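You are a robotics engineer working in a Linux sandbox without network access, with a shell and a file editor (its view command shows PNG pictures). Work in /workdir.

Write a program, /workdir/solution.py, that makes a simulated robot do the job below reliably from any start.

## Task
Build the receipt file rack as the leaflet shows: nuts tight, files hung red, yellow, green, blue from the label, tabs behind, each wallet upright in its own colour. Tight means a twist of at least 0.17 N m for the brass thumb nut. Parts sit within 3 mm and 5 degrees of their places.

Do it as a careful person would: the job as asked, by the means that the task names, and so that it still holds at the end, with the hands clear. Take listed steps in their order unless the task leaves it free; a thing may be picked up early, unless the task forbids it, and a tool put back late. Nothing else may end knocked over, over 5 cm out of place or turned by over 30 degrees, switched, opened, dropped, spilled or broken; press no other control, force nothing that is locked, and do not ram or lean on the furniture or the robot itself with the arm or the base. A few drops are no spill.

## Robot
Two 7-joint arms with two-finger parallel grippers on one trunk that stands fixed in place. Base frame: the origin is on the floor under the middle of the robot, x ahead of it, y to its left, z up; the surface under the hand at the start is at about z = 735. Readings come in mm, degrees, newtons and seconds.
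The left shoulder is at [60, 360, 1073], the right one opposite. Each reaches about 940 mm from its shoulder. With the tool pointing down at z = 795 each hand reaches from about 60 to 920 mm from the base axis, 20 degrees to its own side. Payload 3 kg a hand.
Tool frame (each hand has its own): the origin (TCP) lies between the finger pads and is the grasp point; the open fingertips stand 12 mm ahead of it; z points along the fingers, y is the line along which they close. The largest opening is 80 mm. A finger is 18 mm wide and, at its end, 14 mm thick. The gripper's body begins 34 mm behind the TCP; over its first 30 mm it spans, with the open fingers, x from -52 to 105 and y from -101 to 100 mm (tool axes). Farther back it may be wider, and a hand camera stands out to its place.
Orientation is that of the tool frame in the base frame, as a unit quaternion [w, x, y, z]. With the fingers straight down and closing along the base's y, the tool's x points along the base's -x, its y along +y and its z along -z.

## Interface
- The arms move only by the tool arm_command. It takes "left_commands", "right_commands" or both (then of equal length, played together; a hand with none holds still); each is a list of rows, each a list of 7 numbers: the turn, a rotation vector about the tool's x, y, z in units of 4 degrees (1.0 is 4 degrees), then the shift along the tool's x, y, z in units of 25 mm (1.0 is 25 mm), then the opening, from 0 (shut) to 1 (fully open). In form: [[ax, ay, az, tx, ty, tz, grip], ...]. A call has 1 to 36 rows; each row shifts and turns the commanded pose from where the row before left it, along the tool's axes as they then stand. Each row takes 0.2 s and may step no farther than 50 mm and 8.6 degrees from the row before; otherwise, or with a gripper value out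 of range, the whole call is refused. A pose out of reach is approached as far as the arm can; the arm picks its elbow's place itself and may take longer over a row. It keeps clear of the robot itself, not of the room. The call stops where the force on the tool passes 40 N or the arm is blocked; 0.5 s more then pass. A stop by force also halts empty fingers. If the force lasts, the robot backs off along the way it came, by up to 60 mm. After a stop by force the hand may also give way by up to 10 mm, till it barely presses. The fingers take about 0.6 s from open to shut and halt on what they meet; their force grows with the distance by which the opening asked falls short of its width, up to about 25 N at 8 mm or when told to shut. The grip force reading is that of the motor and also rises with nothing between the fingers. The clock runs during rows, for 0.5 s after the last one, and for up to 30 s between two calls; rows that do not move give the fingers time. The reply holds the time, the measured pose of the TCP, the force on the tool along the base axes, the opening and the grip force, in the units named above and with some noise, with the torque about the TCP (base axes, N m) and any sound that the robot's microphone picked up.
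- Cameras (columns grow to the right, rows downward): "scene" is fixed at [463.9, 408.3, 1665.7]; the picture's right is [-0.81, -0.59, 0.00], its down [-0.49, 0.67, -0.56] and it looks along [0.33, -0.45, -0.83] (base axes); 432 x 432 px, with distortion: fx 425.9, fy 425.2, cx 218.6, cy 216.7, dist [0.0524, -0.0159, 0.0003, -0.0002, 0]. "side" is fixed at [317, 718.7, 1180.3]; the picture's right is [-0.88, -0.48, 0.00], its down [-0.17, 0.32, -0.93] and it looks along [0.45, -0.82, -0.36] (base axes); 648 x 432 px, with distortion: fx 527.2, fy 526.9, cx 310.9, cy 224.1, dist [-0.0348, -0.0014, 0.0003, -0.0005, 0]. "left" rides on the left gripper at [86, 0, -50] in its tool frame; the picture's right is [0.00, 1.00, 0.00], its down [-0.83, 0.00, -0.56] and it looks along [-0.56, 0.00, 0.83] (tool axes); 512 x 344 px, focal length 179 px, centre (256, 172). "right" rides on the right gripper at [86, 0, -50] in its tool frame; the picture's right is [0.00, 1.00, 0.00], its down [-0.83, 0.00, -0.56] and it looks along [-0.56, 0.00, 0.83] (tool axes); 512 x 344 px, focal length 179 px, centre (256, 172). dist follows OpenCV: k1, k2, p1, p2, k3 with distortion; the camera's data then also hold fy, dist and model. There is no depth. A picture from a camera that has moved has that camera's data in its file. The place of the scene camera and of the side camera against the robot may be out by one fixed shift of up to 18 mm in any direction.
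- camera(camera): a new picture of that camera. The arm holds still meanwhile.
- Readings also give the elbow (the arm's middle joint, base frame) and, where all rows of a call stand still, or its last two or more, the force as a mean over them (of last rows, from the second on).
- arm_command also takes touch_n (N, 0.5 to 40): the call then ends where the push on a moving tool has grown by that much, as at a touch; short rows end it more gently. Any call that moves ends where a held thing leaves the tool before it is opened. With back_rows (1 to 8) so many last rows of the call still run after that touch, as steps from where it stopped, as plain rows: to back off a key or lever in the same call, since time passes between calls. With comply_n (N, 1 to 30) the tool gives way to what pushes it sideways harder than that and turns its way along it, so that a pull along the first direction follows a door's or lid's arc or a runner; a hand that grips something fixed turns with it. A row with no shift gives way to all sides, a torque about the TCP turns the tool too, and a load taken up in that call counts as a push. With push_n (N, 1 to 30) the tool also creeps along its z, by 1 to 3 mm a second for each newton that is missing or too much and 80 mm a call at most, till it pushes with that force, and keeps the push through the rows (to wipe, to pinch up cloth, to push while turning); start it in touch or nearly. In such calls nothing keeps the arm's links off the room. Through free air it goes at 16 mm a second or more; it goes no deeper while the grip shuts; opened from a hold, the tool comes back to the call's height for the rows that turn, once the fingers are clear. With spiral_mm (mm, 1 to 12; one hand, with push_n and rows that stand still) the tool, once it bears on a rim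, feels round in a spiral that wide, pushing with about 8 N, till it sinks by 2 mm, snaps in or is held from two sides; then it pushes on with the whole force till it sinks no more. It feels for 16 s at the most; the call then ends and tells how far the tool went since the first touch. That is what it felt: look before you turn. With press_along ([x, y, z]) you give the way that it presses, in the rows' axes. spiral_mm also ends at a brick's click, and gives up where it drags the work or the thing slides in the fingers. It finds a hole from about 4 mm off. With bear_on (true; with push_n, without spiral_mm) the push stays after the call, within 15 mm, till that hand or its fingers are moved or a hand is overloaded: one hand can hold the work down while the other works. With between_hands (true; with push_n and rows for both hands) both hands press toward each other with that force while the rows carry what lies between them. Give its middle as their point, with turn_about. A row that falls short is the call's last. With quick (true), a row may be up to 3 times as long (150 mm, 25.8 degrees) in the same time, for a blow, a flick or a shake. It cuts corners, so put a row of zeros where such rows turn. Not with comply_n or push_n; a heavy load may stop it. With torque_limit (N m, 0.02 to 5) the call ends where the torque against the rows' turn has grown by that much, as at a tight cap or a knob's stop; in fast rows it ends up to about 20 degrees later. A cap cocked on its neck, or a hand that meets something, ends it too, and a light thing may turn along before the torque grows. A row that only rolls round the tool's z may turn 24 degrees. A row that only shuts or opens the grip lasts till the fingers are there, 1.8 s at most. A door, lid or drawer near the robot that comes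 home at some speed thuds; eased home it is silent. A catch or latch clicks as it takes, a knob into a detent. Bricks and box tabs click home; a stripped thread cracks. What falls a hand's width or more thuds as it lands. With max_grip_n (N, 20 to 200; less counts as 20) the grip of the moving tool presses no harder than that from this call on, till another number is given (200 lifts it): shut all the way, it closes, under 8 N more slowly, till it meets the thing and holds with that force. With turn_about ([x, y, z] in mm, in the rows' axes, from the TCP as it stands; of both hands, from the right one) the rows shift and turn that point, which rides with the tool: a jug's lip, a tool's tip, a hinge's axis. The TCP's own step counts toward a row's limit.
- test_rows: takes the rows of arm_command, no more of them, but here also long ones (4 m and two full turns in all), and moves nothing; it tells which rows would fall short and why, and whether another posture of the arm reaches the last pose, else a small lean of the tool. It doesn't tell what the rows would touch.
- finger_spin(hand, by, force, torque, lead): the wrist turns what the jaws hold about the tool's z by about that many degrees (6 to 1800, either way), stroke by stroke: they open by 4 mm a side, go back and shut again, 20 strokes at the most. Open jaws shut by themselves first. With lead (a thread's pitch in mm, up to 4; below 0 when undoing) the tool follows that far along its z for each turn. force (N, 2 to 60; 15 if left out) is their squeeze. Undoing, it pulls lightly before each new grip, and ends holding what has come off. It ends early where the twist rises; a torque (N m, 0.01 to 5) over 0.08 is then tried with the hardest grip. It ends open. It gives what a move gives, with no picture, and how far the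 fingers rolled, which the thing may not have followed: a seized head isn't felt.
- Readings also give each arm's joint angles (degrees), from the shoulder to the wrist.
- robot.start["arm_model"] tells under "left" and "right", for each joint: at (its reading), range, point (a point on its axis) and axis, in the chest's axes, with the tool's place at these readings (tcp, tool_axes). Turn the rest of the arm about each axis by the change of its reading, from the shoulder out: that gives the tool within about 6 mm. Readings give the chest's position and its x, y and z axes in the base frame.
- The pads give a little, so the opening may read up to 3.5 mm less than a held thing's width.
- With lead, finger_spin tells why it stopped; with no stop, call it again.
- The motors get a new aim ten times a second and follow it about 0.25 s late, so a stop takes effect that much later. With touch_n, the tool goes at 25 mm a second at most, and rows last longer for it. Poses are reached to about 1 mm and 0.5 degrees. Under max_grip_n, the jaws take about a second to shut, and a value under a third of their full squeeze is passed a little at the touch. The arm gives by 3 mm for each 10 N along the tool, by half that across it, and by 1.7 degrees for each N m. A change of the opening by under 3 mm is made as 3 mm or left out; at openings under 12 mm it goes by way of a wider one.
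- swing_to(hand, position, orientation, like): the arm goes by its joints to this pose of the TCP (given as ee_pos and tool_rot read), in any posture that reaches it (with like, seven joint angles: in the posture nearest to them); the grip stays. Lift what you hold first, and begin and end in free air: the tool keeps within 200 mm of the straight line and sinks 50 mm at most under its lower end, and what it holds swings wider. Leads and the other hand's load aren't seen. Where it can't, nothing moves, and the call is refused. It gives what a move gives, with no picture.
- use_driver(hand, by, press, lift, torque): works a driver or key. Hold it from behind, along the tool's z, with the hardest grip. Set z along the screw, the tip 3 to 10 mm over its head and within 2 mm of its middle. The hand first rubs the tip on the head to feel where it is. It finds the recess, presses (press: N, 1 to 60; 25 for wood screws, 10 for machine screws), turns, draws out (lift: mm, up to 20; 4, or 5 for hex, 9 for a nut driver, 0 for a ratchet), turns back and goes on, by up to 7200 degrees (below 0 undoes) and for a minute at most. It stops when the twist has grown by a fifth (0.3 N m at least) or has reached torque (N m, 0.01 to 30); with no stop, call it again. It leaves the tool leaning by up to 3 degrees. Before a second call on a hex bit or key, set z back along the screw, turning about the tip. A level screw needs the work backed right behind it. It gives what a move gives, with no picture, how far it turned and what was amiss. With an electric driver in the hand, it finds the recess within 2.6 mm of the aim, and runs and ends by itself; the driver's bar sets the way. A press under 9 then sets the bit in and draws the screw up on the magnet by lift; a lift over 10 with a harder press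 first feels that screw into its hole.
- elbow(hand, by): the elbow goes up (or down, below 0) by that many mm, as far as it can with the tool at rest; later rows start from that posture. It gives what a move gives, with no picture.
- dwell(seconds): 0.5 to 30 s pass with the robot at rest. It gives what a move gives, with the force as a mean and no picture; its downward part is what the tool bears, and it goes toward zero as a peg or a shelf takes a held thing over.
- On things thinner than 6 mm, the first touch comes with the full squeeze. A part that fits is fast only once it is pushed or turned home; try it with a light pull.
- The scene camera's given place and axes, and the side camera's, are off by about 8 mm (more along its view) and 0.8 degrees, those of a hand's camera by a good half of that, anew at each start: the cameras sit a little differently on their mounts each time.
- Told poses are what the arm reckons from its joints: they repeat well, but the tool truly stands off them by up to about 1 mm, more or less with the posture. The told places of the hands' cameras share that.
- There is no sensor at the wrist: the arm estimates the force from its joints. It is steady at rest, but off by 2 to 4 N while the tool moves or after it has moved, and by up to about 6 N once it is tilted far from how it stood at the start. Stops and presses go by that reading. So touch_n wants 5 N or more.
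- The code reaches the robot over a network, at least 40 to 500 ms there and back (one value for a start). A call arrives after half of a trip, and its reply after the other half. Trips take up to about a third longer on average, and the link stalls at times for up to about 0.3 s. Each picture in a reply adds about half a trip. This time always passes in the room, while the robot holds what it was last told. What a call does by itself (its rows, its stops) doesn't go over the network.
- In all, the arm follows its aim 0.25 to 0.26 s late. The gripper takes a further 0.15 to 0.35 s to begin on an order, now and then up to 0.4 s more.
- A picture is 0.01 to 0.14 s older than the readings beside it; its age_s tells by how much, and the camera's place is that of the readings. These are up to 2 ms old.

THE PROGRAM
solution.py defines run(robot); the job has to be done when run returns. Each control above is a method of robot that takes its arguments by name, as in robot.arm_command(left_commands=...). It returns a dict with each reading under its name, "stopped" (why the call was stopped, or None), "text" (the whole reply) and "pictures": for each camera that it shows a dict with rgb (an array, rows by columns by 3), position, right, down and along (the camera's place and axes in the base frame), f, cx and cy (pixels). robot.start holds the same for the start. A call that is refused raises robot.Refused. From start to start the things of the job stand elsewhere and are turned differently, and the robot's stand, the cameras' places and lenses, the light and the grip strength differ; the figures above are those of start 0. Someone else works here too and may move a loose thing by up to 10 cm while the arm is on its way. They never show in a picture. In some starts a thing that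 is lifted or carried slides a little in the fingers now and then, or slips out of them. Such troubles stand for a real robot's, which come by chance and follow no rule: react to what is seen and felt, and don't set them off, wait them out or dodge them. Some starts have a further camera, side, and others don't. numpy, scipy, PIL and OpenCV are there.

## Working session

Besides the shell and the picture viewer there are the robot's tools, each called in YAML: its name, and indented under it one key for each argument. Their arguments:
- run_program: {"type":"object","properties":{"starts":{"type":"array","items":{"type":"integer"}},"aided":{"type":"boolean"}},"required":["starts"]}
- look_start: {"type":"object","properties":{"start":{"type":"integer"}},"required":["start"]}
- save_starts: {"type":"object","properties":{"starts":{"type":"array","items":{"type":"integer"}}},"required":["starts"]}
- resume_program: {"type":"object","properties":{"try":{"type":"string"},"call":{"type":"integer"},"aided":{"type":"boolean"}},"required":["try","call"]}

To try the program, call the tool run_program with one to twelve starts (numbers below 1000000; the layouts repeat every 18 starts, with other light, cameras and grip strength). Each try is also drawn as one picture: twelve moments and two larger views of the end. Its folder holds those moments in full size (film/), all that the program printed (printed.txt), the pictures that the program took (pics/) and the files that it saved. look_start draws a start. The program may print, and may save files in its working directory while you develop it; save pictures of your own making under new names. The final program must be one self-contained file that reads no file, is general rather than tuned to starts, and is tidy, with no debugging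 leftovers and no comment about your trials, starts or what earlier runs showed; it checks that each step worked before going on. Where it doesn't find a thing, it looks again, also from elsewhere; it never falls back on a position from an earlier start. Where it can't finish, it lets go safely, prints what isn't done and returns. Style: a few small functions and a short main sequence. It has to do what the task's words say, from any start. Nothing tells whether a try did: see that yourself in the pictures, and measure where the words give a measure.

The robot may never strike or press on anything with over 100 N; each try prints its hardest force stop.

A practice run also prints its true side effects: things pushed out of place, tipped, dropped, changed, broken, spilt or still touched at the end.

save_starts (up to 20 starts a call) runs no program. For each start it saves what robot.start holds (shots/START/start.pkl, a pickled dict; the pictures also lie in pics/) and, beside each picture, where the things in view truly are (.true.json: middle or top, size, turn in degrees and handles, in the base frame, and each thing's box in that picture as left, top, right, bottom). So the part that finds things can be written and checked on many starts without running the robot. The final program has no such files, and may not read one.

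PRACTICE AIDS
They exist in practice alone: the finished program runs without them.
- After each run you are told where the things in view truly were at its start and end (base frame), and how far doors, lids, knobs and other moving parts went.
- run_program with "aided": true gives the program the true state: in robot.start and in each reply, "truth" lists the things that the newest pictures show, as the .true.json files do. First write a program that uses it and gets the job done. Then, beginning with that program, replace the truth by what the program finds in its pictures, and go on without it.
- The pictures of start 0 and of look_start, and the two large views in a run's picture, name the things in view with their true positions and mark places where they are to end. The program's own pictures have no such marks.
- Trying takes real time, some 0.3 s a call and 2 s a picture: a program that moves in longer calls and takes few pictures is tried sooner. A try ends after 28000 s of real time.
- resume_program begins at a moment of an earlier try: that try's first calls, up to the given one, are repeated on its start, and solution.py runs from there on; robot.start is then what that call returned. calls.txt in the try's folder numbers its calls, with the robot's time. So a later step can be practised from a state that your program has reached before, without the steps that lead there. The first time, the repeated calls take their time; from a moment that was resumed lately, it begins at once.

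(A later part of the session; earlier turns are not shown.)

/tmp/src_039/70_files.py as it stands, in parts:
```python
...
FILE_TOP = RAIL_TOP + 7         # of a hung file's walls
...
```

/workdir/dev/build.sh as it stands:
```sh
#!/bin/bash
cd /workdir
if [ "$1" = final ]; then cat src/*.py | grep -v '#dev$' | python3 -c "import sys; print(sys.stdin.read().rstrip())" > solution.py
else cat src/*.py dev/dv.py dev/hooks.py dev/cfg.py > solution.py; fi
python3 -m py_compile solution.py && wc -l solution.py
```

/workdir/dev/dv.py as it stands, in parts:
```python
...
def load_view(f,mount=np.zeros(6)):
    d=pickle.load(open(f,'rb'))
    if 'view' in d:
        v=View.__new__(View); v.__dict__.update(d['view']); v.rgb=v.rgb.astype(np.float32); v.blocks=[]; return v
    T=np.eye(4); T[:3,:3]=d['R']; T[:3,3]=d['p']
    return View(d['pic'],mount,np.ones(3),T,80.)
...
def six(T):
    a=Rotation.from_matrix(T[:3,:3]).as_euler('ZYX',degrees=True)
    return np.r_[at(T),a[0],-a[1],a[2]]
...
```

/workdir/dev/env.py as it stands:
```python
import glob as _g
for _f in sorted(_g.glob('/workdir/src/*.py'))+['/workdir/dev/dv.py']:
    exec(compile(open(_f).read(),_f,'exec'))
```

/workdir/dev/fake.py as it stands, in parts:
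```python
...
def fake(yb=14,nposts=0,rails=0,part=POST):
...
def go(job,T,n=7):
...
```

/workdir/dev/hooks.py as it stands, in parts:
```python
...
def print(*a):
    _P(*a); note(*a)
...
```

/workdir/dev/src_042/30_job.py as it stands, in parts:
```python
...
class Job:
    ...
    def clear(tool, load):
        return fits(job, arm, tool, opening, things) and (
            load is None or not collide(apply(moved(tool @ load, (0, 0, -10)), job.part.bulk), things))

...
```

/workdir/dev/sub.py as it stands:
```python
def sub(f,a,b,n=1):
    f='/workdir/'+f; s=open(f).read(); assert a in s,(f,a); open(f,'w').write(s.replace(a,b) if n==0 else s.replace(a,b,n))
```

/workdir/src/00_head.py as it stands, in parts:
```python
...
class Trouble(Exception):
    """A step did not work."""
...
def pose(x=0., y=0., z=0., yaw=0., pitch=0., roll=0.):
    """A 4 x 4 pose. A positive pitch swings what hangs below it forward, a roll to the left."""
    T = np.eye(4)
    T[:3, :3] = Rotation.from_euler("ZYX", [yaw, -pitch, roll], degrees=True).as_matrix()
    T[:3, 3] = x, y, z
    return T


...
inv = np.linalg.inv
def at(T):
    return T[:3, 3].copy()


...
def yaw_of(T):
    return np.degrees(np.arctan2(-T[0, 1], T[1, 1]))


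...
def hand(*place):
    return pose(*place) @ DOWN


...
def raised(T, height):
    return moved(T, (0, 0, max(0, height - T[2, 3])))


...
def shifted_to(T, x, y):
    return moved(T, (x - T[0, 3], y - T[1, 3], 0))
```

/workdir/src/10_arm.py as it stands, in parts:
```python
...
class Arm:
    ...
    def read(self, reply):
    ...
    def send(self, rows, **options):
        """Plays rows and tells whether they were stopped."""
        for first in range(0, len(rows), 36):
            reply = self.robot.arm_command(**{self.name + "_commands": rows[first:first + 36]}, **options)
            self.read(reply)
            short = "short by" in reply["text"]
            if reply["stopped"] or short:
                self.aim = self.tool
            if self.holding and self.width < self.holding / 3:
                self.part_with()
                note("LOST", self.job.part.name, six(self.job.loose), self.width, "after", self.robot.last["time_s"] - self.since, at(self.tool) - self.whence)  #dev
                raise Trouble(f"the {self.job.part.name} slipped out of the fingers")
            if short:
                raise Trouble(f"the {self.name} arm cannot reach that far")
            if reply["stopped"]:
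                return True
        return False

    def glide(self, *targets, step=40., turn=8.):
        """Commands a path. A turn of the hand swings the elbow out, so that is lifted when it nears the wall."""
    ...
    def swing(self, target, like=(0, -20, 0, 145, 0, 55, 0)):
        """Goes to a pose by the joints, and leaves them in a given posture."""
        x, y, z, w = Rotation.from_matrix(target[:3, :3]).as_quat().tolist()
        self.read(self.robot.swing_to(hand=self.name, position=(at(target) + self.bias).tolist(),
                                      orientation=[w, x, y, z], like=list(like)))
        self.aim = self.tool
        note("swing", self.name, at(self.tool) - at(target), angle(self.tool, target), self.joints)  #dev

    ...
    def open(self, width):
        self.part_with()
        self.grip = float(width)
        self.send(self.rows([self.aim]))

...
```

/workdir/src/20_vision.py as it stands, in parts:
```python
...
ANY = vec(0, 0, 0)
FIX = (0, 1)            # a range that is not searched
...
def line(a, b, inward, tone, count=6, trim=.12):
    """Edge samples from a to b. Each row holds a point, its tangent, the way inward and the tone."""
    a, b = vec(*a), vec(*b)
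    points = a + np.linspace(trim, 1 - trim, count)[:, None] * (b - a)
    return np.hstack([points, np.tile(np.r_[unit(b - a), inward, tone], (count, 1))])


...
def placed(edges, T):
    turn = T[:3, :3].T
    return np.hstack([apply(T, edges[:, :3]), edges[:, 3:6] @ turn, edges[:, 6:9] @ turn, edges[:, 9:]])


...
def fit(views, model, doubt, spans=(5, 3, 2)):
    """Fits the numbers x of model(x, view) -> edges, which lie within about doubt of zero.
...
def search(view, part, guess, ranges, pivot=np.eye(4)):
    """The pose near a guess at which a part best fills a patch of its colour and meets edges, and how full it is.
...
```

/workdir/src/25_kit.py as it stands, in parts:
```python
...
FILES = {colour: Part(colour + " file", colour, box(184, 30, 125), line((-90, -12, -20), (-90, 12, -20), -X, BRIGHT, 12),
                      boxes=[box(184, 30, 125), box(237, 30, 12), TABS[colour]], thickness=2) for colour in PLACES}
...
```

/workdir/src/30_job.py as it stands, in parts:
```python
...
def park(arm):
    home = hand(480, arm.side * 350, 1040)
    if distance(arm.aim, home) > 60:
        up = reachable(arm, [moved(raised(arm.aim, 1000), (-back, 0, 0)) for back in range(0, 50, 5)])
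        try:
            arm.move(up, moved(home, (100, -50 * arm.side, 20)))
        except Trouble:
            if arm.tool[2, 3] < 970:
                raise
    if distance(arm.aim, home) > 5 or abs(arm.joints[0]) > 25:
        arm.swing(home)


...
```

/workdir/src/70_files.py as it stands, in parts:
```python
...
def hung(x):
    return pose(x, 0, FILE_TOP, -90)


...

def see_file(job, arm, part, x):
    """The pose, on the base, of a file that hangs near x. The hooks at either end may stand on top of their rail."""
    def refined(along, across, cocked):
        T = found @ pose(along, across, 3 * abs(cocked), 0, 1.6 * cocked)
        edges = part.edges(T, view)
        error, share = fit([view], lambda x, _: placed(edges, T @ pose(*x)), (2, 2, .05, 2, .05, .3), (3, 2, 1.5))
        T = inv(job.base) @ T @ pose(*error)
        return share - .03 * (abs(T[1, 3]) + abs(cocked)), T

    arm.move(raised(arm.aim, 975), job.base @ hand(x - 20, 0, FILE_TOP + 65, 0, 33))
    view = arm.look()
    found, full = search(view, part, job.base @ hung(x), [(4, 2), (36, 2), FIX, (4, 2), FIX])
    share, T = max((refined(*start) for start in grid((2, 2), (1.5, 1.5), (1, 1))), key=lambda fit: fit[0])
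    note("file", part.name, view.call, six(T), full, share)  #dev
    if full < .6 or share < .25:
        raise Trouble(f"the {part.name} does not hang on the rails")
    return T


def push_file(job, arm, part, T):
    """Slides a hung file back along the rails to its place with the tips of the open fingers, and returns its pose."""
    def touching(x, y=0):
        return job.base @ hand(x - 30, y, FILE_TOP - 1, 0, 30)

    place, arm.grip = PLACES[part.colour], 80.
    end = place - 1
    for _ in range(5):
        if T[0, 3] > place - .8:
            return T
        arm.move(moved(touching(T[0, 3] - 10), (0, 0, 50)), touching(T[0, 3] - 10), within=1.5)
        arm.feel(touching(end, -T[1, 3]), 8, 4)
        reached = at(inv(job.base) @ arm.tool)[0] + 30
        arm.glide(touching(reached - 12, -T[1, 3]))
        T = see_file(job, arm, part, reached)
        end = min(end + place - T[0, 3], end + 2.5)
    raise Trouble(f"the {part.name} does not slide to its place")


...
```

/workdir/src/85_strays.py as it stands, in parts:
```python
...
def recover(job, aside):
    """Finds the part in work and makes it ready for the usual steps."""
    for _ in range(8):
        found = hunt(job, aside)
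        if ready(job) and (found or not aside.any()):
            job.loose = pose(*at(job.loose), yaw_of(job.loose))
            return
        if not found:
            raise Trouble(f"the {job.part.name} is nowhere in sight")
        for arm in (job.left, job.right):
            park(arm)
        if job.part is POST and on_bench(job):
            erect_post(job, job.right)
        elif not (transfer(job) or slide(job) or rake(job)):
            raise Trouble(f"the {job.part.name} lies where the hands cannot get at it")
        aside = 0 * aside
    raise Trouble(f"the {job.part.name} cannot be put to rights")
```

View /workdir/v/a.png

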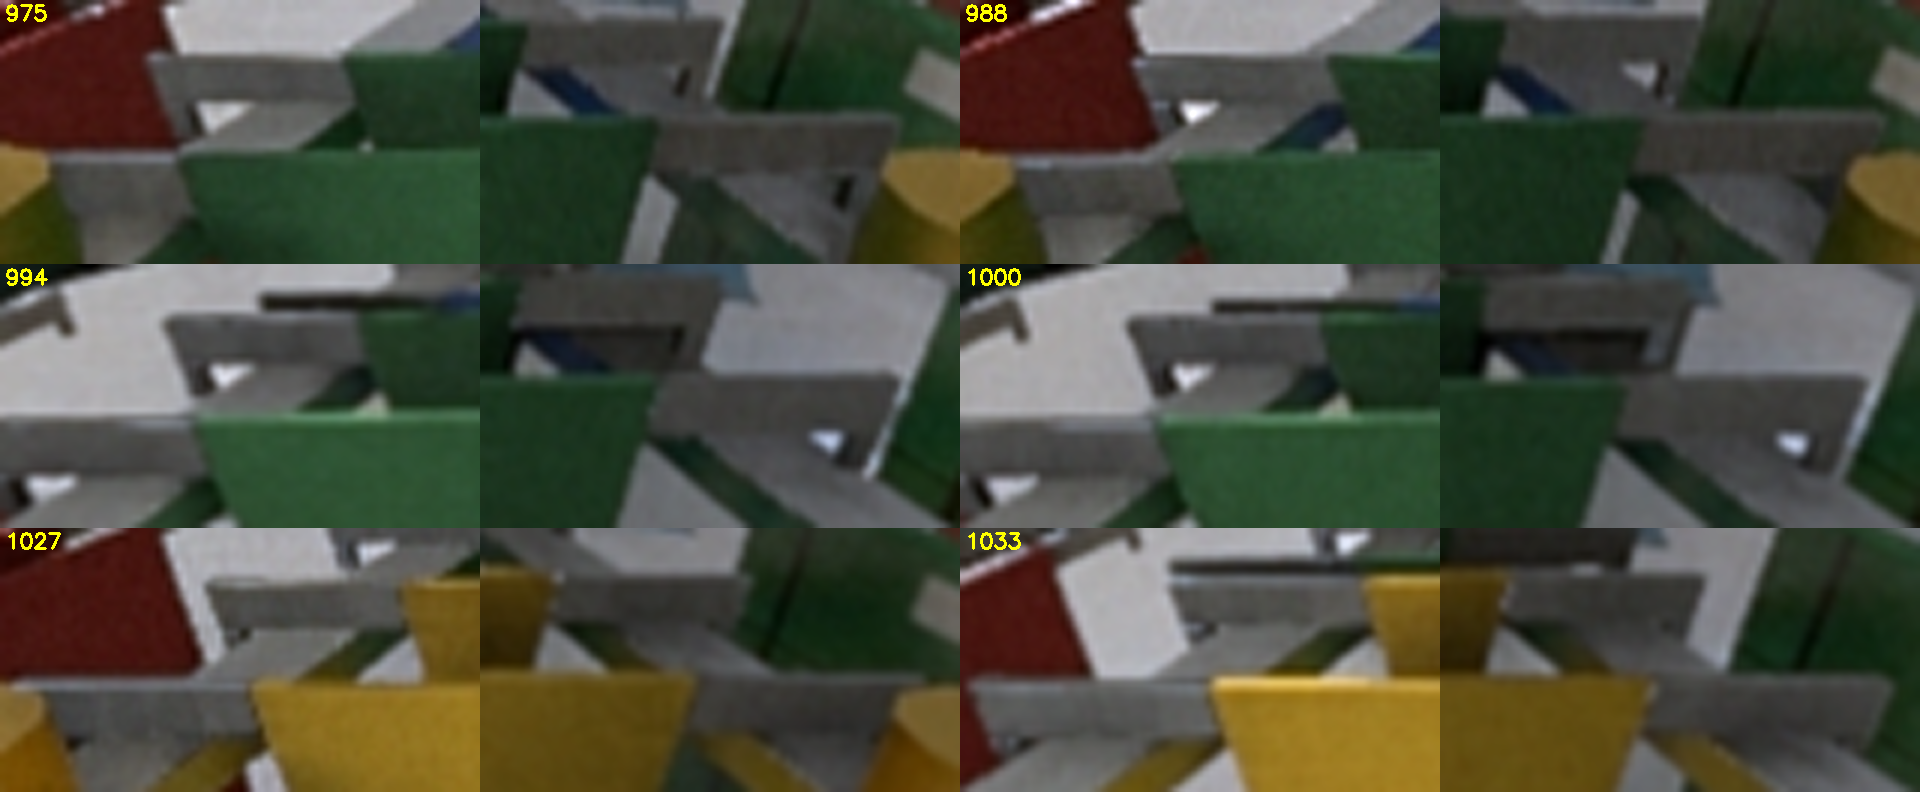

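```bash
cd /workdir && cat > /tmp/h3.py <<'E'
exec(open('/workdir/dev/env.py').read())
import re,time
def rows(run):
    L=open(f'runs/{run}/log.txt').read().split('\n'); part=None; base=None
    for l in L:
        m=re.search(r'locate (\w+) file',l)
        if m: part=FILES[m[1]]
        m=re.search(r'\] base \d+ \[(.*?)\]',l)
        if m: base=pose(*map(float,m[1].split()))
        m=re.search(r'\] file (?:(\w+) file )?(\d+) \[(.*?)\] (\S+) (\S+)',l)
        if m: yield FILES[m[1]] if m[1] else part,base,int(m[2]),np.array(m[3].split(),float),float(m[5])
def slope(view,part,base,x):
    found,full=search(view,part,base@hung(x),[(4,2),(36,2),FIX,FIX,FIX])
    edges=line((-92,-15,0),(92,-15,0),-Z,ANY,30,.05)
    e,share=fit([view],lambda x,_:placed(edges,found@pose(0,0,x[0],0,x[1])),(4,3),(7,5,3,2))
    return e,share
if __name__=='__main__':
  for run in sys.argv[1:]:
    for part,base,n,p,sh in rows(run):
        v=load_view(f'runs/{run}/v{n}.pkl'); e,s=slope(v,part,base,p[0])
        print(run[:3]+run[-4:],n,part.name[:3],p[[0,1,3,4]].round(1),sh,'|',e.round(2),round(s,2))
E
(python3 /tmp/h3.py 069_start115 068_start113 068_start116 068_start117 > /tmp/o1 & python3 /tmp/h3.py 069_start12{2,4,5,6,8,9} > /tmp/o2; wait); cat /tmp/o1 /tmp/o2 | sed 's/  */ /g' | cut -c1-80 | paste - -
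```

```text
069t115 905 blu [-43.2 -0.8 -89.7 -0. ] 0.6 | [0.45 0.2 ] 0.7	069t115 911 blu [ 49.4 -1.7 -89.9 0. ] 0.55 | [-0.17 0.52] 0.8
069t115 917 blu [ 50.3 -1.5 -89.9 0. ] 0.56 | [ 0.44 -0.27] 0.83	069t115 951 blu [ 50.3 -1.2 -90.1 0. ] 0.54 | [0.3 0.75] 0.93
069t115 975 gre [-43.9 3. -89.2 0. ] 0.38 | [2.11 1.48] 1.0	069t115 988 gre [-44.2 0.6 -88.9 -0. ] 0.53 | [1.93 1.58] 0.93
069t115 994 gre [ 15. 6.1 -89.9 1.6] 0.43 | [2.2 1.7] 0.83	069t115 1000 gre [ 16.7 1.3 -87.7 0. ] 0.42 | [1.95 2.03] 0.8
069t115 1027 yel [-43.1 -0.1 -89.6 0. ] 0.68 | [0.13 0.47] 1.0	069t115 1033 yel [-18.8 0.4 -89.8 0. ] 0.7 | [0.1 0.03] 0.73
069t115 1039 yel [-17.6 0.2 -89.8 0. ] 0.65 | [0.41 0.07] 0.8	069t115 1095 yel [-17.7 0. -89.5 0. ] 0.7 | [0.82 0.21] 0.97
069t115 1118 red [-51.9 -0.6 -89.9 -0. ] 0.64 | [0.27 0.04] 0.8	069t115 1124 red [-51.6 -0.5 -89.6 0. ] 0.67 | [-0.02 0.4 ] 1.0
068t113 702 blu [-41.3 0.7 -89.3 -0.5] 0.37 | [2.86 1.18] 0.97	068t113 708 blu [ 53.2 5. -89.3 0.5] 0.44 | [2.87 1.34] 0.9
068t113 735 gre [-40.7 3.4 -90. 0.8] 0.46 | [3.22 1.23] 0.77	068t113 748 gre [-43.7 -2.2 -89.7 -0.2] 0.67 | [1.34 0.16] 1.0
068t113 761 gre [-43.7 0.4 -90.2 -0.1] 0.68 | [ 1.1 -0.16] 1.0	068t113 767 gre [ 17.6 1. -90.2 0.1] 0.73 | [ 1.12 -0.05] 1.0
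068t113 794 yel [-42.3 1.5 -90.5 0.2] 0.75 | [1.21 0.01] 0.87	068t113 800 yel [-16.2 0.8 -90.4 0.4] 0.66 | [ 1.33 -0.13] 1.0
068t113 827 red [-49.5 0.2 -90.4 0.2] 0.64 | [1. 0.21] 0.87	068t116 729 blu [-41.9 4.5 -89. -0.1] 0.41 | [2.73 1.31] 0.9
068t116 741 blu [-44. 1.3 -89.7 0.4] 0.39 | [2.8 1.05] 0.8	068t116 747 blu [ 51.2 0.3 -90.2 0.2] 0.69 | [ 0.91 -0.17] 0.87
068t116 774 gre [-43.8 1.8 -90. -0. ] 0.65 | [0.82 0. ] 0.87	068t116 780 gre [ 17.8 1.8 -90.1 0. ] 0.6 | [ 0.89 -0.3 ] 0.93
068t116 807 yel [-43.5 0.8 -90. 0.1] 0.72 | [0.81 0.12] 0.97	068t116 813 yel [-16.2 1.6 -90.2 0.1] 0.75 | [ 0.99 -0.18] 0.93
068t116 840 red [-51.9 0.4 -90.3 -0.1] 0.59 | [ 1.07 -0.04] 0.7	068t117 826 blu [-44.5 2.8 -90.3 0.4] 0.61 | [0.22 0.14] 0.93
068t117 838 blu [-44.4 0. -90.2 0.5] 0.6 | [0.83 0.26] 0.9	068t117 844 blu [ 52. -0.5 -90.1 0.1] 0.57 | [0.94 0.17] 0.93
068t117 873 gre [-42.3 -0.6 -90.3 -0.8] 0.59 | [ 2.25 -1.07] 0.9	068t117 879 gre [ 17.5 -0.4 -90.2 0.4] 0.61 | [ 0.23 -0.02] 0.97
068t117 906 yel [-43.9 -0.2 -89.7 0.2] 0.68 | [0.39 0.42] 0.97	068t117 912 yel [-16.4 -0.5 -90. 0.1] 0.77 | [0.76 0.37] 0.97
068t117 939 red [-51. -0.7 -89.4 0.1] 0.69 | [0.48 0.56] 0.87	069t122 697 blu [-46. 0.2 -89.8 0. ] 0.68 | [1.02 0.11] 1.0
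069t122 703 blu [ 49.2 -0.5 -90.1 0. ] 0.7 | [ 0.86 -0. ] 0.93	069t122 709 blu [ 50.3 -0.3 -90.2 0. ] 0.71 | [ 1.23 -0.11] 0.83
069t122 736 gre [-46. 0.2 -90.2 -0. ] 0.64 | [ 0.83 -0.12] 1.0	069t122 742 gre [ 15.2 -0.4 -90.2 0. ] 0.59 | [0.9 0.11] 0.97
069t122 748 gre [ 16.7 -1.2 -89.8 0. ] 0.54 | [1.24 0.07] 0.9	069t122 775 yel [-45.6 -0.7 -90.1 -0. ] 0.71 | [0.83 0.01] 0.97
069t122 781 yel [-19.2 -0.5 -90.2 0. ] 0.73 | [ 1.04 -0.02] 0.97	069t122 787 yel [-17. -0.4 -90.3 -0. ] 0.73 | [0.81 0.03] 0.97
069t122 814 red [-51.7 1.2 -90.1 -0. ] 0.55 | [ 1.02 -0.06] 0.93	069t124 673 blu [-44.9 0.5 -89.6 0. ] 0.7 | [0.92 0.14] 0.97
069t124 679 blu [ 49.4 1. -89.9 0. ] 0.71 | [0.89 0.13] 1.0	069t124 685 blu [ 50.7 1.2 -90. 0. ] 0.69 | [0.93 0.12] 1.0
069t124 715 gre [-44.8 1. -90.2 -0. ] 0.65 | [ 0.83 -0.07] 0.9	069t124 721 gre [ 15.8 0.2 -89.8 0. ] 0.6 | [0.7 0.01] 0.9
069t124 727 gre [ 16.1 0.5 -90.2 0. ] 0.66 | [ 0.66 -0.03] 0.9	069t124 733 gre [ 16.8 0.3 -90.2 -0. ] 0.62 | [0.66 0.23] 0.93
069t124 763 yel [-44.3 0.2 -90.3 0. ] 0.71 | [0.6 0.2] 0.93	069t124 769 yel [-18.4 -0.1 -90. 0. ] 0.74 | [0.72 0.26] 0.93
069t124 775 yel [-16.8 0.2 -89.9 0. ] 0.75 | [0.68 0.23] 0.97	069t124 802 red [-50.6 -1.6 -90.1 0. ] 0.61 | [0.55 0.04] 1.0
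069t124 814 red [-50.9 0.1 -89.9 -0. ] 0.61 | [0.91 0.14] 0.8	069t125 679 blu [-45.4 -0.7 -89.9 0. ] 0.55 | [0.9 0.1] 0.93
069t125 685 blu [ 48.4 -0.7 -90.4 0. ] 0.58 | [0.7 0.38] 0.9	069t125 691 blu [ 51.2 -0.6 -89.9 0. ] 0.54 | [0.96 0.17] 0.93
069t125 720 gre [-45.4 -0.3 -90.5 0. ] 0.55 | [0.96 0.26] 0.9	069t125 727 gre [ 15.2 -0.2 -89.7 0. ] 0.61 | [1.03 0.29] 0.93
069t125 733 gre [ 17.1 -0. -89.6 0. ] 0.57 | [0.42 0.55] 0.8	069t125 763 yel [-44.1 -1.4 -90.1 0. ] 0.67 | [0.68 0.29] 0.97
069t125 769 yel [-18.9 -1.5 -90.4 0. ] 0.64 | [ 0.77 -0.01] 0.97	069t125 775 yel [-17. -1.5 -90. -0. ] 0.68 | [0.65 0.12] 0.83
069t125 802 red [-50.8 -1. -89.9 0. ] 0.58 | [0.45 0.29] 0.9	069t126 691 blu [-44.9 0.3 -90.1 0. ] 0.72 | [ 0.81 -0.09] 0.93
069t126 697 blu [ 49.7 0.8 -90. 0. ] 0.72 | [1.01 0.19] 0.93	069t126 703 blu [ 50.3 1. -90. -0. ] 0.66 | [ 1.16 -0.19] 1.0
069t126 730 gre [-44.1 0.7 -89.6 -0. ] 0.65 | [1.14 0.16] 0.9	069t126 736 gre [ 15.8 1.2 -89.7 -0. ] 0.66 | [1.05 0.14] 0.93
069t126 742 gre [ 16.7 1.3 -90. -0. ] 0.59 | [ 1.01 -0.08] 0.93	069t126 769 yel [-43.5 0.9 -90. -0. ] 0.68 | [1.06 0.08] 0.93
069t126 775 yel [-18.4 0.5 -90. 0. ] 0.7 | [ 0.88 -0.15] 0.93	069t126 781 yel [-16.5 0.6 -89.8 0. ] 0.72 | [1.29 0.11] 0.9
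069t126 808 red [-52.4 0.1 -90. -0. ] 0.7 | [ 1.02 -0.01] 0.93	069t126 814 red [-52.6 -0. -90. -0. ] 0.62 | [1.03 0.02] 0.93
069t126 820 red [-51.1 0. -90. -0. ] 0.58 | [1.19 0. ] 0.97	069t128 1091 blu [-45.8 0.9 -90.3 0. ] 0.67 | [ 1.07 -0.12] 0.93
069t128 1097 blu [ 48.6 0.4 -90.5 0. ] 0.59 | [ 0.61 -0.43] 0.97	069t128 1103 blu [ 50.8 0.4 -90. -0. ] 0.58 | [ 0.97 -0.13] 0.93
069t128 1131 gre [-45.9 -0.6 -90.3 -0. ] 0.57 | [ 0.78 -0.16] 1.0	069t128 1137 gre [ 14.9 -0.1 -90.3 0. ] 0.57 | [ 0.95 -0.06] 1.0
069t128 1143 gre [ 16.9 -0.5 -90.2 0. ] 0.6 | [0.77 0.05] 0.97	069t128 1172 yel [-46.2 -0.4 -90.6 0. ] 0.66 | [ 0.99 -0.34] 0.97
069t128 1178 yel [-20.5 -0.7 -90.3 -0. ] 0.74 | [ 0.66 -0.2 ] 1.0	069t128 1184 yel [-17.3 -0.2 -90.5 -0. ] 0.72 | [ 0.81 -0.23] 1.0
069t128 1212 red [-51.7 -0. -90. 0. ] 0.62 | [0.73 0.14] 0.93	069t129 706 blu [-42.6 0.4 -90.4 0. ] 0.67 | [ 0.7 -0.12] 0.87
069t129 712 blu [ 50.4 0.7 -89.5 0. ] 0.61 | [0.67 0.26] 0.83	069t129 740 gre [-44.4 -0.4 -89.8 0. ] 0.67 | [0.44 0.3 ] 0.73
069t129 746 gre [ 15.6 0.1 -89.8 0. ] 0.65 | [0.85 0.16] 0.73	069t129 752 gre [ 16.7 -0.3 -89.7 0. ] 0.59 | [0.61 0.03] 0.97
069t129 781 yel [-41.4 0.5 -89.6 0. ] 0.72 | [0.64 0.39] 0.8	069t129 787 yel [-17.9 0.4 -89.1 0. ] 0.69 | [0.19 0.83] 0.83
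069t129 793 yel [-17.4 1. -89.4 0. ] 0.71 | [1. 0.26] 0.97	069t129 821 red [-50.2 -0.9 -89.8 0. ] 0.65 | [0.7 0.11] 0.97
```

```bash
cd /workdir && cat > /tmp/e.py <<'E'
exec(open('/workdir/dev/sub.py').read())
f='src/70_files.py'
s=open(f).read()
a=s.index('def see_file'); b=s.index('def push_file')
s=s[:a]+'''def see_file(job, arm, part, x):
    """The pose, on the base, of a file that hangs near x. Its top edge tells if a hook stands on top of its rail."""
    arm.move(raised(arm.aim, 975), job.base @ hand(x - 20, 0, FILE_TOP + 65, 0, 33))
    view, top = arm.look(), line((-92, -15, 0), (92, -15, 0), -Z, ANY, 30, .05)
    T, full = search(view, part, job.base @ hung(x), [(4, 2), (36, 2), FIX, FIX, FIX])
    (rise, slope), _ = fit([view], lambda x, _: placed(top, T @ pose(z=x[0], pitch=x[1])), (4, 3), (7, 5, 3, 2))
    if rise + 1.6 * abs(slope) > 2.8:
        T = T @ pose(-2.5 * np.sign(slope), -1, 3, 0, 1.6 * np.sign(slope))
    edges = part.edges(T, view)
    error, share = fit([view], lambda x, _: placed(edges, T @ pose(*x)), (2, 2, .05, 2, .05, .3), (3, 2, 1.5))
    note("file", part.name, view.call, six(inv(job.base) @ T @ pose(*error)), full, share, rise + 1.6 * abs(slope))  #dev
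    if full < .6 or share < .25:
        raise Trouble(f"the {part.name} does not hang on the rails")
    return inv(job.base) @ T @ pose(*error)


'''+s[b:]
open(f,'w').write(s)
sub('src/30_job.py','''            if arm.tool[2, 3] < 970:
                raise
''','''            if arm.tool[2, 3] < 970 and arm.tool[0, 3] > 660:
                raise
            arm.move(shifted_to(arm.aim, 430, arm.aim[1, 3]))       # a wound-up wrist needs free air to swing in
''')
sub('src/85_strays.py','''            job.loose = pose(*at(job.loose), yaw_of(job.loose))
            return
''','''            x, y, z = at(job.loose)
            job.loose = pose(x, y, job.origin[2, 3] if abs(z - job.origin[2, 3]) < 5 else z, yaw_of(job.loose))
            return
''')
E
python3 /tmp/e.py; cat > /tmp/h4.py <<'E'
exec(open('/tmp/h3.py').read().split("if __name__")[0])
class A:
    aim=np.eye(4)
    def move(s,*a): pass
    def look(s): return s.v
class J: pass
got=[]
def note(*a): got.append(f'{a[-2]:.2f} {a[-1]:.1f}')
for run in sys.argv[1:]:
    for part,base,n,p,sh in rows(run):
        a=A(); a.v=load_view(f'runs/{run}/v{n}.pkl'); a.v.call=n; j=J(); j.base=base; got.clear()
        T=see_file(j,a,part,p[0]+1); r=six(T)
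        if r[2]>150 or np.abs(r[:2]-p[:2]).max()>.45 or float(got[0].split()[1])>1.8 or float(got[0].split()[0])<.5: print(run[:3]+run[-4:],n,part.name[:3],p[:2],sh,'|',got[0],r[:4].round(1))
E
(python3 /tmp/h4.py $(cd runs; ls -d 068*) > /tmp/o1 & python3 /tmp/h4.py $(cd runs; ls -d 069*) > /tmp/o2; wait); cat /tmp/o1 /tmp/o2 | sed 's/  */ /g'
cat > /tmp/g.py <<'E'
exec(open('/workdir/dev/fake.py').read())
for n in (1,3):
    job=fake(12,n); go(job,pose(918.73,-221.71,750.67,79.46,-75,89.05))
E
python3 /tmp/g.py
```

```text
068t113 702 blu [-41.29 0.67] 0.37 | 0.70 4.7 [-43.1 4.2 152. -90.3]
068t113 708 blu [53.19 4.98] 0.44 | 0.67 5.0 [ 52.8 6.4 152. -90. ]
068t113 735 gre [-40.69 3.45] 0.46 | 0.65 5.2 [-42.4 3.2 152. -90.5]
068t114 811 blu [-44.3 -1.62] 0.65 | 0.65 1.2 [-44.5 -2.2 149. -90.1]
068t114 817 blu [52.35 -1.11] 0.68 | 0.68 1.1 [ 52.1 -1.6 149. -90. ]
068t116 729 blu [-41.87 4.46] 0.41 | 0.62 4.8 [-43.8 7.6 152. -90. ]
068t116 741 blu [-44.01 1.26] 0.39 | 0.62 4.5 [-44.6 2.7 152. -90.3]
068t116 747 blu [51.23 0.26] 0.69 | 0.62 1.2 [ 51.5 -0.2 149. -90.1]
068t117 838 blu [-44.4 0.02] 0.6 | 0.61 1.3 [-44.5 -0.6 149. -90. ]
068t117 873 gre [-42.27 -0.61] 0.59 | 0.58 4.0 [-44.2 -3.6 152. -89.8]
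068t120 707 gre [15.86 1.59] 0.58 | 0.58 1.5 [ 15.8 1.1 149. -90.2]
069t115 975 gre [-43.88 2.97] 0.38 | 0.59 4.5 [-45.6 7.2 152. -90.1]
069t115 988 gre [-44.23 0.58] 0.53 | 0.54 4.5 [-44.9 4.3 152. -90.2]
069t115 994 gre [14.97 6.14] 0.43 | 0.60 4.9 [ 14.9 6.4 152. -90.1]
069t115 1000 gre [16.72 1.33] 0.42 | 0.59 5.2 [ 16.6 5.9 152. -90. ]
069t130 716 gre [14.76 -1.31] 0.53 | 0.55 0.5 [ 14.8 -0.8 149. -90.2]
-- post [ 844. -221.  750.   79.  -75.   89.] 2 yb 12.0
   X loops
-- post [ 844. -221.  750.   79.  -75.   89.] 4 yb 12.0
   X loops
```

```bash
cd /workdir && for f in runs/0[3-6]*/log.txt; do if grep -q "LOST post" $f && ! grep -q INJECT $f; then echo "$(echo $f | cut -c6-18) $(grep -m1 'LOST post' $f | sed 's/  */ /g' | cut -c1-50) | $(grep -m1 'hunted post' $f | sed 's/  */ /g' | cut -c1-80) | $(grep -c 'NOT DONE.*post' $f)"; fi; done; echo; for f in runs/06[2589]*/log.txt; do grep -q INJECT $f || echo "$(echo $f | cut -c6-17) $(grep 'LOST' $f | awk '{printf "%s ", $3=="post"||$3=="nut"||$3=="weight"||$3=="rail"?$3:$3"-"$4}')"; done | awk 'NF>1'
```

```text
042_start51/l [150] LOST post [853.8 116.61 942.93 -0.36 0.02 -0 | [173] hunted post [ 943.66 78.95 743.17 155.14 -69.43 -180. ] 110.57 | 1
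042_start54/l [208] LOST post [ 889.78 -267.97 943.01 0.08 0.02  | [247] hunted post [ 732.91 -319.19 751.17 7.43 89.17 0. ] 89.17 | 1
062_start105/ [134] LOST post [688.09 98.37 967.39 0.22 0.24 -0. | [157] hunted post [845.58 127.7 771.83 -79.94 -74.99 -91.88] 90.49 | 0
068_start114/ [143] LOST post [697.18 43.09 968.03 0.08 0.02 -0. | [166] hunted post [773.34 126.34 771.06 -30.13 -30. -90.3 ] 90.26 | 0
068_start119/ [221] LOST post [708.27 42. 967.87 -0.11 -0.12 0.0 | [244] hunted post [685.52 140.49 771.57 14.96 15. -89.81] 89.82 | 0
069_start115/ [195] LOST post [ 826.68 -165.75 967.27 0.25 0.13  | [218] hunted post [ 678.66 -116.56 750.63 -6.37 89.31 0. ] 89.31 | 0
069_start127/ [172] LOST post [ 773.97 -165.45 968.83 0.08 0.24  | [195] hunted post [ 918.73 -221.71 750.67 79.46 -75. 89.05] 89.76 | 1
069_start128/ [339] LOST post [ 802.01 -171.01 967.55 -0.36 0.24 | [362] hunted post [ 723.95 -322.67 750.94 -35.15 29.54 101.04] 99.59 | 0

062_start102 nut nut nut green-file 
062_start103 nut 
062_start105 post post post post 
062_start107 blue-file 
062_start110 nut nut nut green-file 
068_start114 post red-file 
068_start115 nut 
068_start117 nut 
068_start118 nut 
068_start119 weight post post nut nut nut green-wallet 
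068_start121 nut 
069_start115 post nut green-file red-file 
069_start127 post 
069_start128 weight post nut 
069_start130 green-wallet 
069_start131 nut red-wallet yellow-wallet 
```

```bash
cd /workdir && sed -n '/checkpoint 3/,/checkpoint 4/p' runs/069_start128/log.txt | sed 's/  */ /g' | cut -c1-190 | head -80
```

```text
[88] == checkpoint 3 call 88 t 90.4
[91] base 91 [771.34 -85.8 766.02 0.05] 1.0
[95] locate weight 95 [ 663.47 -397.47 774. 80.9 ] 0.99 0.94
[99] locate weight 99 [ 663.04 -397.68 774. -99.18] 1.0 0.91
[101] r 12 touch_n=5 at [ 663.39 -396.82 788.75] err [0.36 0.85 9.02] [0.2 0. 0.1] f [-0.6 -0.7 1.2] t [ 0.11 -0.06 0.06] w 0.0 row 9 (right hand): TOUCH; the commanded pose now lies on th
[102] r 4 push_n=18 at [ 663.39 -396.72 788.55] err [ 0.35 0.95 -0.2 ] [ 0.1 -0.3 0.1] f [-6.4 -0.2 18.8] t [0.07 0.08 0.09] w 0.0 
[103] r 20 push_n=18 at [ 598.59 -396.82 763.85] err [ -0.34 0.85 -24.71] [ 0.2 -0.1 0.1] f [-1.4 -0.5 -0.6] t [-0.05 -0.22 0.1 ] w 0.0 
[109] locate weight 109 [ 654.93 -397.69 774. -98.69] 1.0 0.97
[114] locate weight 114 [ 654.72 -397.92 774. -98.73] 1.0 0.91
[116] r 12 touch_n=5 at [ 654.79 -397.12 788.65] err [0.05 0.76 9. ] [ 0.3 -0. 0.2] f [-0.9 -1.4 1.8] t [0.09 0.11 0.16] w 0.0 row 10 (right hand): TOUCH; the commanded pose now lies on t
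[117] r 4 push_n=18 at [ 654.79 -397.02 788.55] err [ 0.08 0.89 -0.1 ] [ 0.1 -0.3 0.1] f [-3.6 -0.4 17.8] t [0.07 0.16 0.14] w 0.0 
[118] r 17 push_n=18 at [ 598.89 -395.42 782.15] err [-0.43 2.48 -6.38] [-0.2 -0.5 0.2] f [-5.8 2.6 18.5] t [-0.31 -0.18 -0.07] w 0.0 
[125] locate weight 125 [ 642.42 -398.82 774. -99.07] 1.0 0.92
[130] locate weight 130 [ 642.35 -398.72 774. -98.93] 1.0 0.9
[132] r 12 touch_n=5 at [ 642.29 -398.52 788.65] err [-0.03 0.23 9. ] [0.2 0. 0.1] f [-0.6 -0.6 -0.1] t [ 0. -0.07 0.04] w 0.0 row 10 (right hand): TOUCH; the commanded pose now lies on t
[133] r 4 push_n=18 at [ 642.19 -398.42 788.55] err [-0.18 0.31 -0.1 ] [-0. -0.3 0.2] f [-2.9 -0.8 17.8] t [-0.04 -0.03 0.06] w 0.0 
[134] r 14 push_n=18 at [ 601.89 -397.92 788.55] err [ 2.56 0.81 -0.02] [ 0.1 -0.4 0.3] f [ 2.6 -1.8 18.2] t [0.12 0. 0.1 ] w 0.0 
[135] the weight: the weight cannot be got at
[135] where take_weight:888 <- set_weight:926 <- attempt:1826
[135] REPORT left [ 480. 351. 1040. 0. 0. -0.] False
[135] REPORT right [ 599. -398. 900. 0. 25. -0.] False
[136] TRUTH []
[140] swing right [ 0.09 -0.12 0.25] 0.16 [0.9, -19.9, 0.3, 144.7, 0.3, 55.2, 0.9]
[149] match weight [143, 146, 149] [ 610.08 -397.58 760.66 82.32 -0.2 3.94] 0.99 0.83 0.79
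[149] flips [ 94.62 111.93 106.54 89.17]
[149] hunted weight [ 611.1 -397.67 775.62 82.32 -0.2 3.94] 3.94
[152] base 152 [771.32 -86.03 766.01 0. ] 1.0
[156] locate weight 156 [ 610.25 -397.51 775.62 82.14] 0.99 0.91
[160] locate weight 160 [ 610.14 -397.56 775.62 -98.01] 1.0 0.92
[162] r 12 touch_n=5 at [ 609.79 -398.02 788.75] err [-0.37 -0.47 7.4 ] [-0.1 -0.1 -0. ] f [-1.1 0.2 1.3] t [-0.15 -0.01 0.07] w 0.0 row 11 (right hand): TOUCH; the commanded pose now lies o
[163] r 4 push_n=18 at [ 609.89 -398.02 788.55] err [-0.26 -0.46 -0.2 ] [-0.2 -0.3 -0.1] f [-6. 0.9 18.1] t [-0.13 0.1 -0.01] w 0.0 
[164] r 6 push_n=18 at [ 605.29 -397.82 788.75] err [ 5.29 -0.26 0.19] [-0.2 -1.1 -0.1] f [ 8.6 0.7 17.9] t [ 0.02 -0.1 0.1 ] w 0.0 
[171] locate weight 171 [ 606.86 -398.03 775.62 -98.11] 1.0 0.91
[173] r 5 touch_n=5 at [ 608.79 -389.92 773.35] err [ 0.76 0.2 -0.26] [0.1 0.1 0.4] f [-0.7 0.8 -0.5] t [-0.1 -0.05 0.12] w 80.1 
[176] r 32 at [ 593.19 -141.52 804.85] err [ -1.33 -75.48 -9.14] [ 0.4 0.3 172.1] f [-0.2 0.1 -0.8] t [-0.19 -0.03 -0.03] w 39.9 row 12 (right hand): the held thing left the tool; the comma
[176] the weight: the right hand met something on its way
[176] where glide:183 <- carry_weight:895 <- set_weight:927 <- attempt:1826
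[176] REPORT left [ 480. 350. 1040. 0. 0. 0.] False
[176] REPORT right [ 593. -142. 805. -98. 22. -0.] 50.1
[177] TRUTH []
[179] LOST weight [ 592.39 -149.65 793.23 -97.87 -0.09 -0.13] 0.0 after 6.4 [-15.1 248.3 17.9]
[179] r 21 touch_n=5.0 at [ 593.49 -141.72 791.25] err [ 0.28 -0.25 47.22] [ 0.2 -0.1 0.1] f [-0.2 0.2 0.6] t [-0.12 0.04 0.01] w 0.0 row 7 (right hand): TOUCH; the commanded pose now lies o
[180] the weight: the weight slipped out of the fingers
[180] where send:169 <- _logged:1923 <- feel:208 <- put_back:1599 <- free_hands:1761 <- attempt:1823
[180] REPORT left [ 480. 350. 1040. 0. 0. 0.] False
[180] REPORT right [ 594. -142. 791. -98. 22. -0.] False
[181] TRUTH []
[185] swing right [-0.11 -0.22 0.05] 0.28 [0.5, -20.0, 0.8, 144.8, 0.2, 55.1, 1.0]
[194] match weight [188, 191, 194] [ 575. -210. 758.51 -89.53 0.31 11.66] 0.99 0.76 0.75
[194] flips [ 62.83 141.1 130.98 80.3 ]
[194] hunted weight [ 571.97 -209.95 773.2 -89.53 0.31 11.66] 11.66
[196] swing right [-0.01 0.28 0.25] 0.28 [0.5, -20.0, 0.8, 144.8, 0.5, 55.1, 1.1]
[197] test 12 every row is in reach
[197] transfer right [ 573.18 -209.97 767.32 -89.53 0.31 11.66] [ 634.66 -356.05 768. 0.03 -0. 0. ] [ 0. 0. -6.] 789.32
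[201] r 12 touch_n=5.0 at [ 572.99 -210.32 767.45] err [-0.18 -0.3 0.16] [-0.2 -0.1 0.1] f [-0.5 -0.5 -0.1] t [-0.04 0.03 0.09] w 61.8 
[204] r 27 touch_n=5 at [ 634.29 -356.12 773.15] err [-0.47 -0. 13.15] [-0.2 -0.1 -0.2] f [-1.3 1. -6.3] t [-0.21 -0.12 0.04] w 49.8 row 24 (right hand): TOUCH; the commanded pose now lies o
[205] r 7 touch_n=5 at [ 634.39 -356.22 773.25] err [-0.31 -0.16 13.3 ] [-0.1 -0. -0.2] f [-1.1 0.9 -6. ] t [-0.32 -0.14 0.07] w 49.8 row 3 (right hand): TOUCH; the commanded pose now lies o
[216] match weight [210, 213, 216] [ 634.39 -355.81 760.31 -0.27 -0.3 -0.13] 1.0 0.78 0.92
[216] flips [ 0.41 139.28 130. 50. ]
[216] hunted weight [ 634.47 -355.78 775.31 -0.27 -0.3 -0.13] 0.33
[219] base 219 [771.42 -85.68 766.01 0.03] 1.0
[223] locate weight 223 [ 634.88 -355.7 775.31 -0.17] 0.98 1.0
[227] locate weight 227 [ 634.22 -356.11 775.31 -0.14] 1.0 0.94
[229] r 5 touch_n=5 at [ 626.19 -356.02 772.55] err [-0.04 0.09 -0.75] [-0.2 -0.2 -0.1] f [-0.6 -1.3 0.5] t [-0.05 -0.15 -0.01] w 79.8 
[236] sight weight 236 [ 1.1 -0.16 -10.15 0.22 -4.07 0.55] 0.76
[238] r 3 touch_n=5.0 at [797.29 -93.82 805.35] err [-0.35 0.28 -0.06] [-0.3 -0.1 0.1] f [ 0.3 -0.3 -4.3] t [-0.15 -0.01 0.08] w 49.8 
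[240] r 10 touch_n=8 at [799.49 -96.02 794.65] err [0.66 0.05 0.79] [-0.1 -0.3 0. ] f [ 1.8 -0.6 -2.4] t [-0.1 -0.12 0.13] w 49.8 
[246] r 12 touch_n=5 at [796.19 -85.42 794.45] err [-0.25 0.23 9.09] [-0.2 -0.3 -0. ] f [-0.3 -1.4 0. ] t [-0.15 0.02 0.12] w 0.0 row 10 (right hand): TOUCH; the commanded pose now lies on t
[246] weight high 0.08
[248] == checkpoint 4 call 248 t 315.1
```

```bash
cd /workdir && for f in runs/06[289]*/log.txt; do n=$(grep -c "push_n=18" $f); if [ $n -gt 0 ]; then echo "$(echo $f | cut -c6-17) $((n/2)) $(grep 'locate weight' $f | sed 's/  */ /g;s/\[ /[/g' | awk '{printf "%.0f,%.0f ", substr($5,2), $6}')"; fi; done
```

```text
062_start100 1 646,-320 645,-320 628,-319 
062_start101 1 639,-256 639,-257 618,-255 
062_start102 2 640,-325 640,-325 634,-327 634,-325 614,-326 
062_start104 1 674,-291 674,-291 614,-290 615,-290 
062_start107 1 625,-395 625,-395 623,-395 
062_start110 2 664,-397 663,-397 619,-399 619,-399 614,-399 
062_start111 1 674,-372 673,-372 621,-362 
068_start112 1 647,-432 647,-432 620,-413 
068_start114 1 646,-353 645,-352 629,-354 
068_start118 1 644,-322 644,-322 627,-322 
068_start119 1 639,-256 638,-257 625,-255 598,-211 598,-211 
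068_start120 1 640,-325 639,-325 610,-326 
068_start122 2 674,-293 673,-293 626,-293 626,-293 616,-293 
069_start114 1 645,-353 646,-352 632,-353 
069_start122 2 674,-292 673,-293 644,-293 644,-293 595,-296 595,-296 
069_start125 1 627,-394 626,-394 625,-393 
069_start128 4 663,-397 663,-398 655,-398 655,-398 642,-399 642,-399 610,-398 610,-398 607,-398 635,-356 634,-356 
069_start129 1 674,-371 673,-371 612,-359 
069_start130 1 645,-433 645,-433 622,-410 
069_start132 1 645,-353 645,-353 625,-354 
```

```bash
cd /workdir && grep -h "left the tool" runs/0[4-6]*/log.txt | sed 's/  */ /g' | grep -o " w [0-9.]* " | sort | uniq -c; grep -l "left the tool" runs/0[4-6]*/log.txt | while read f; do grep -H "left the tool" $f | sed 's/  */ /g' | grep -v " w 0.[0-9] " | cut -c1-150; done
```

```text
     49  w 0.0 
      2  w 39.8 
      1  w 39.9 
      1  w 41.7 
      1  w 80.1 
runs/042_start48/log.txt:[114] r 3 at [ 611.7 -318.08 803.34] err [0.17 0.23 0.39] [ 0.3 0. -0.1] f [ 0.4 -0.2 -0.4] t [-0.09 0.25 -0.16] w 39.8 row 3
runs/042_start48/log.txt:[116] l 1 at [ 480.5 349.6 1040.19] err [-0.3 0.1 -0.1] [-0. -0.1 0. ] f [-0.1 3.2 -1.3] t [-0.24 0.02 0.07] w 80.1 row 1 (ri
runs/068_start119/log.txt:[120] r 15 at [ 594.93 -152.99 803.57] err [ -0.53 -188.42 -10.42] [ -0.4 0.3 -23.4] f [3.1 0.9 1.3] t [-0.29 0.27 -0.04] w 
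runs/069_start128/log.txt:[176] r 32 at [ 593.19 -141.52 804.85] err [ -1.33 -75.48 -9.14] [ 0.4 0.3 172.1] f [-0.2 0.1 -0.8] t [-0.19 -0.03 -0.03] w 
runs/069_start128/log.txt:[341] l 1 at [ 479.4 350.2 1039.83] err [-0.7 0.4 0.1] [ 0. 0. -0.] f [ 2.2 -0.3 1.3] t [0.15 0.18 0.12] w 41.7 row 1 (right
```

```bash
cd /workdir && cat > /tmp/e.py <<'E'
exec(open('/workdir/dev/sub.py').read())
sub('src/10_arm.py','''            if self.holding and self.width < self.holding / 3:
''','''            if self.holding and (self.width < self.holding / 3 or "left the tool" in str(reply["stopped"])):
''')
E
python3 /tmp/e.py; cat > dev/cfg.py <<'E'
FIRST='-'; VERBOSE=True
def experiment(job):
    a=job.left
    park(job.right)
    a.swing(hand(560,16,900,0,25),like=(44,54,-8,75,162,-33,-125))
    try: a.move(hand(610,16,810,0,25),hand(610,16,790,0,25))
    except Trouble as e: print(e)
    print(a.joints,at(a.tool))
    try: park(a)
    except Trouble as e: print(e)
    print(a.joints,at(a.tool))
E
dev/build.sh dev
```

```text
1988 solution.py
```

run_program:
  starts: [132]
  aided: true

```text
start 132: the program ran to its end; ended at 14 s after 6 calls; force stops 0; side effects: none; picture: runs/070_start132/film.png
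truly, at the start (base frame, mm): granite weight middle [644.0, -354.0, 759.0], turned 119.0 degrees; square post middle [720.0, -168.0, 826.0], turned -90.0 degrees; square post middle [775.0, -168.0, 826.0], turned -90.0 degrees; square post middle [830.0, -168.0, 826.0], turned -90.0 degrees; square post middle [885.0, -168.0, 826.0], turned -90.0 degrees; file rail middle [610.0, 14.0, 755.0], turned -90.0 degrees; file rail middle [657.0, 14.0, 755.0], turned -90.0 degrees; red receipt file middle [795.0, 287.0, 817.0], turned 0.0 degrees; red paper wallet middle [810.0, -283.0, 812.0], turned 0.0 degrees; yellow receipt file middle [795.0, 419.0, 817.0], turned 0.0 degrees; yellow paper wallet middle [810.0, -387.0, 812.0], turned 0.0 degrees; green receipt file middle [795.0, 221.0, 817.0], turned 0.0 degrees; green paper wallet middle [810.0, -231.0, 812.0], turned 0.0 degrees; blue receipt file middle [795.0, 353.0, 817.0], turned 0.0 degrees; blue paper wallet middle [810.0, -335.0, 812.0], turned 0.0 degrees; brass thumb nut middle [642.0, 397.0, 751.0], turned 102.0 degrees
truly, at the end (base frame, mm): granite weight middle [644.0, -354.0, 759.0], turned 119.0 degrees; square post middle [720.0, -168.0, 826.0], turned -90.0 degrees; square post middle [775.0, -168.0, 826.0], turned -90.0 degrees; square post middle [830.0, -168.0, 826.0], turned -90.0 degrees; square post middle [885.0, -168.0, 826.0], turned -90.0 degrees; file rail middle [610.0, 14.0, 755.0], turned -90.0 degrees; file rail middle [657.0, 14.0, 755.0], turned -90.0 degrees; red receipt file middle [795.0, 287.0, 817.0], turned 0.0 degrees; red paper wallet middle [810.0, -283.0, 812.0], turned 0.0 degrees; yellow receipt file middle [795.0, 419.0, 817.0], turned 0.0 degrees; yellow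 paper wallet middle [810.0, -387.0, 812.0], turned 0.0 degrees; green receipt file middle [795.0, 221.0, 817.0], turned 0.0 degrees; green paper wallet middle [810.0, -231.0, 812.0], turned 0.0 degrees; blue receipt file middle [795.0, 353.0, 817.0], turned 0.0 degrees; blue paper wallet middle [810.0, -335.0, 812.0], turned 0.0 degrees; brass thumb nut middle [642.0, 397.0, 751.0], turned 102.0 degrees
[85.8, 59.2, -49.0, 110.5, 69.8, 20.2, -5.8] [608.9  16.5 789.1]
[0.6, -19.9, 0.6, 144.7, 0.4, 55.2, 0.9] [ 480.1  350.3 1040. ]
```

```bash
cd /workdir && sed 's/  */ /g' runs/070*/log.txt | cut -c1-200; sed 's/  */ /g' runs/070*/elbow.txt
```

```text
[1] swing right [ 0.4 -0.3 -0.4] 0.16 [0.6, -19.9, 0.7, 144.7, 0.4, 55.2, 1.1]
[2] swing left [ 0.7 -0.1 0.5] 0.18 [104.3, 47.9, -65.7, 123.9, 59.9, 26.0, 0.9]
[3] l 4 at [608.9 16.5 789.1] err [-1.13 0.49 -0.91] [0.2 0. 0.1] f [ 1.6 -1. 0.7] t [0.16 0.06 0.21] w 80.1 
[3] [85.8, 59.2, -49.0, 110.5, 69.8, 20.2, -5.8] [608.9 16.5 789.1]
[4] l 14 at [ 579.5 299.7 1060.3] err [-0.51 -0.31 0.34] [ 0.2 -0.3 -0.3] f [ 1.3 -0.5 1.2] t [ 0.1 -0.07 0.06] w 80.1 
[5] swing left [0.1 0.3 0. ] 0.2 [0.6, -19.9, 0.6, 144.7, 0.4, 55.2, 0.9]
[5] [0.6, -19.9, 0.6, 144.7, 0.4, 55.2, 0.9] [ 480.1 350.3 1040. ]
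[6] r 1 at [ 480. -350.2 1040. ] err [-0.4 0.1 0.4] [-0. -0. -0.] f [ 2.1 -1.3 -2.3] t [0.29 0.22 0.09] w 80.1 
[6] == checkpoint end call 6 t 13.5
3 l [609. 16. 789. 0. 25. 0.] elbow [ 144. 66. 1188.] j [ 86. 59. -49. 110. 70. 20. -6.]
4 l [ 580. 300. 1060. -0. 0. 0.] elbow [ 118. 211. 1358.] j [ 99. 28. -100. 123. 31. 66. -16.]
6 r [ 480. -350. 1040. -0. -0. 0.] elbow [ 29. -359. 1398.] j [ 1. -20. 1. 145. 0. 55. 1.]
```

```bash
cd /workdir && cat > dev/cfg.py <<'E'
FIRST='-'; VERBOSE=True
def experiment(job):
    a=job.left; a.grip=21.
    park(job.right)
    a.swing(hand(590,304,930),like=(54,13,-48,130,14,42,-4))
    try:
        a.move(hand(618,399,818,0,25)); a.move(hand(643,398,780,0,25))
        a.glide(hand(643,398,800,0,25),hand(611,397,789,0,25),step=25)
        a.glide(hand(611,15,792,0,25),hand(611,15,778,0,25),step=25)
    except Trouble as e: print(e)
    print(a.joints,at(a.tool))
    try: park(a)
    except Trouble as e: print(e)
    print(a.joints,at(a.tool))
E
dev/build.sh dev
```

```text
1991 solution.py
```

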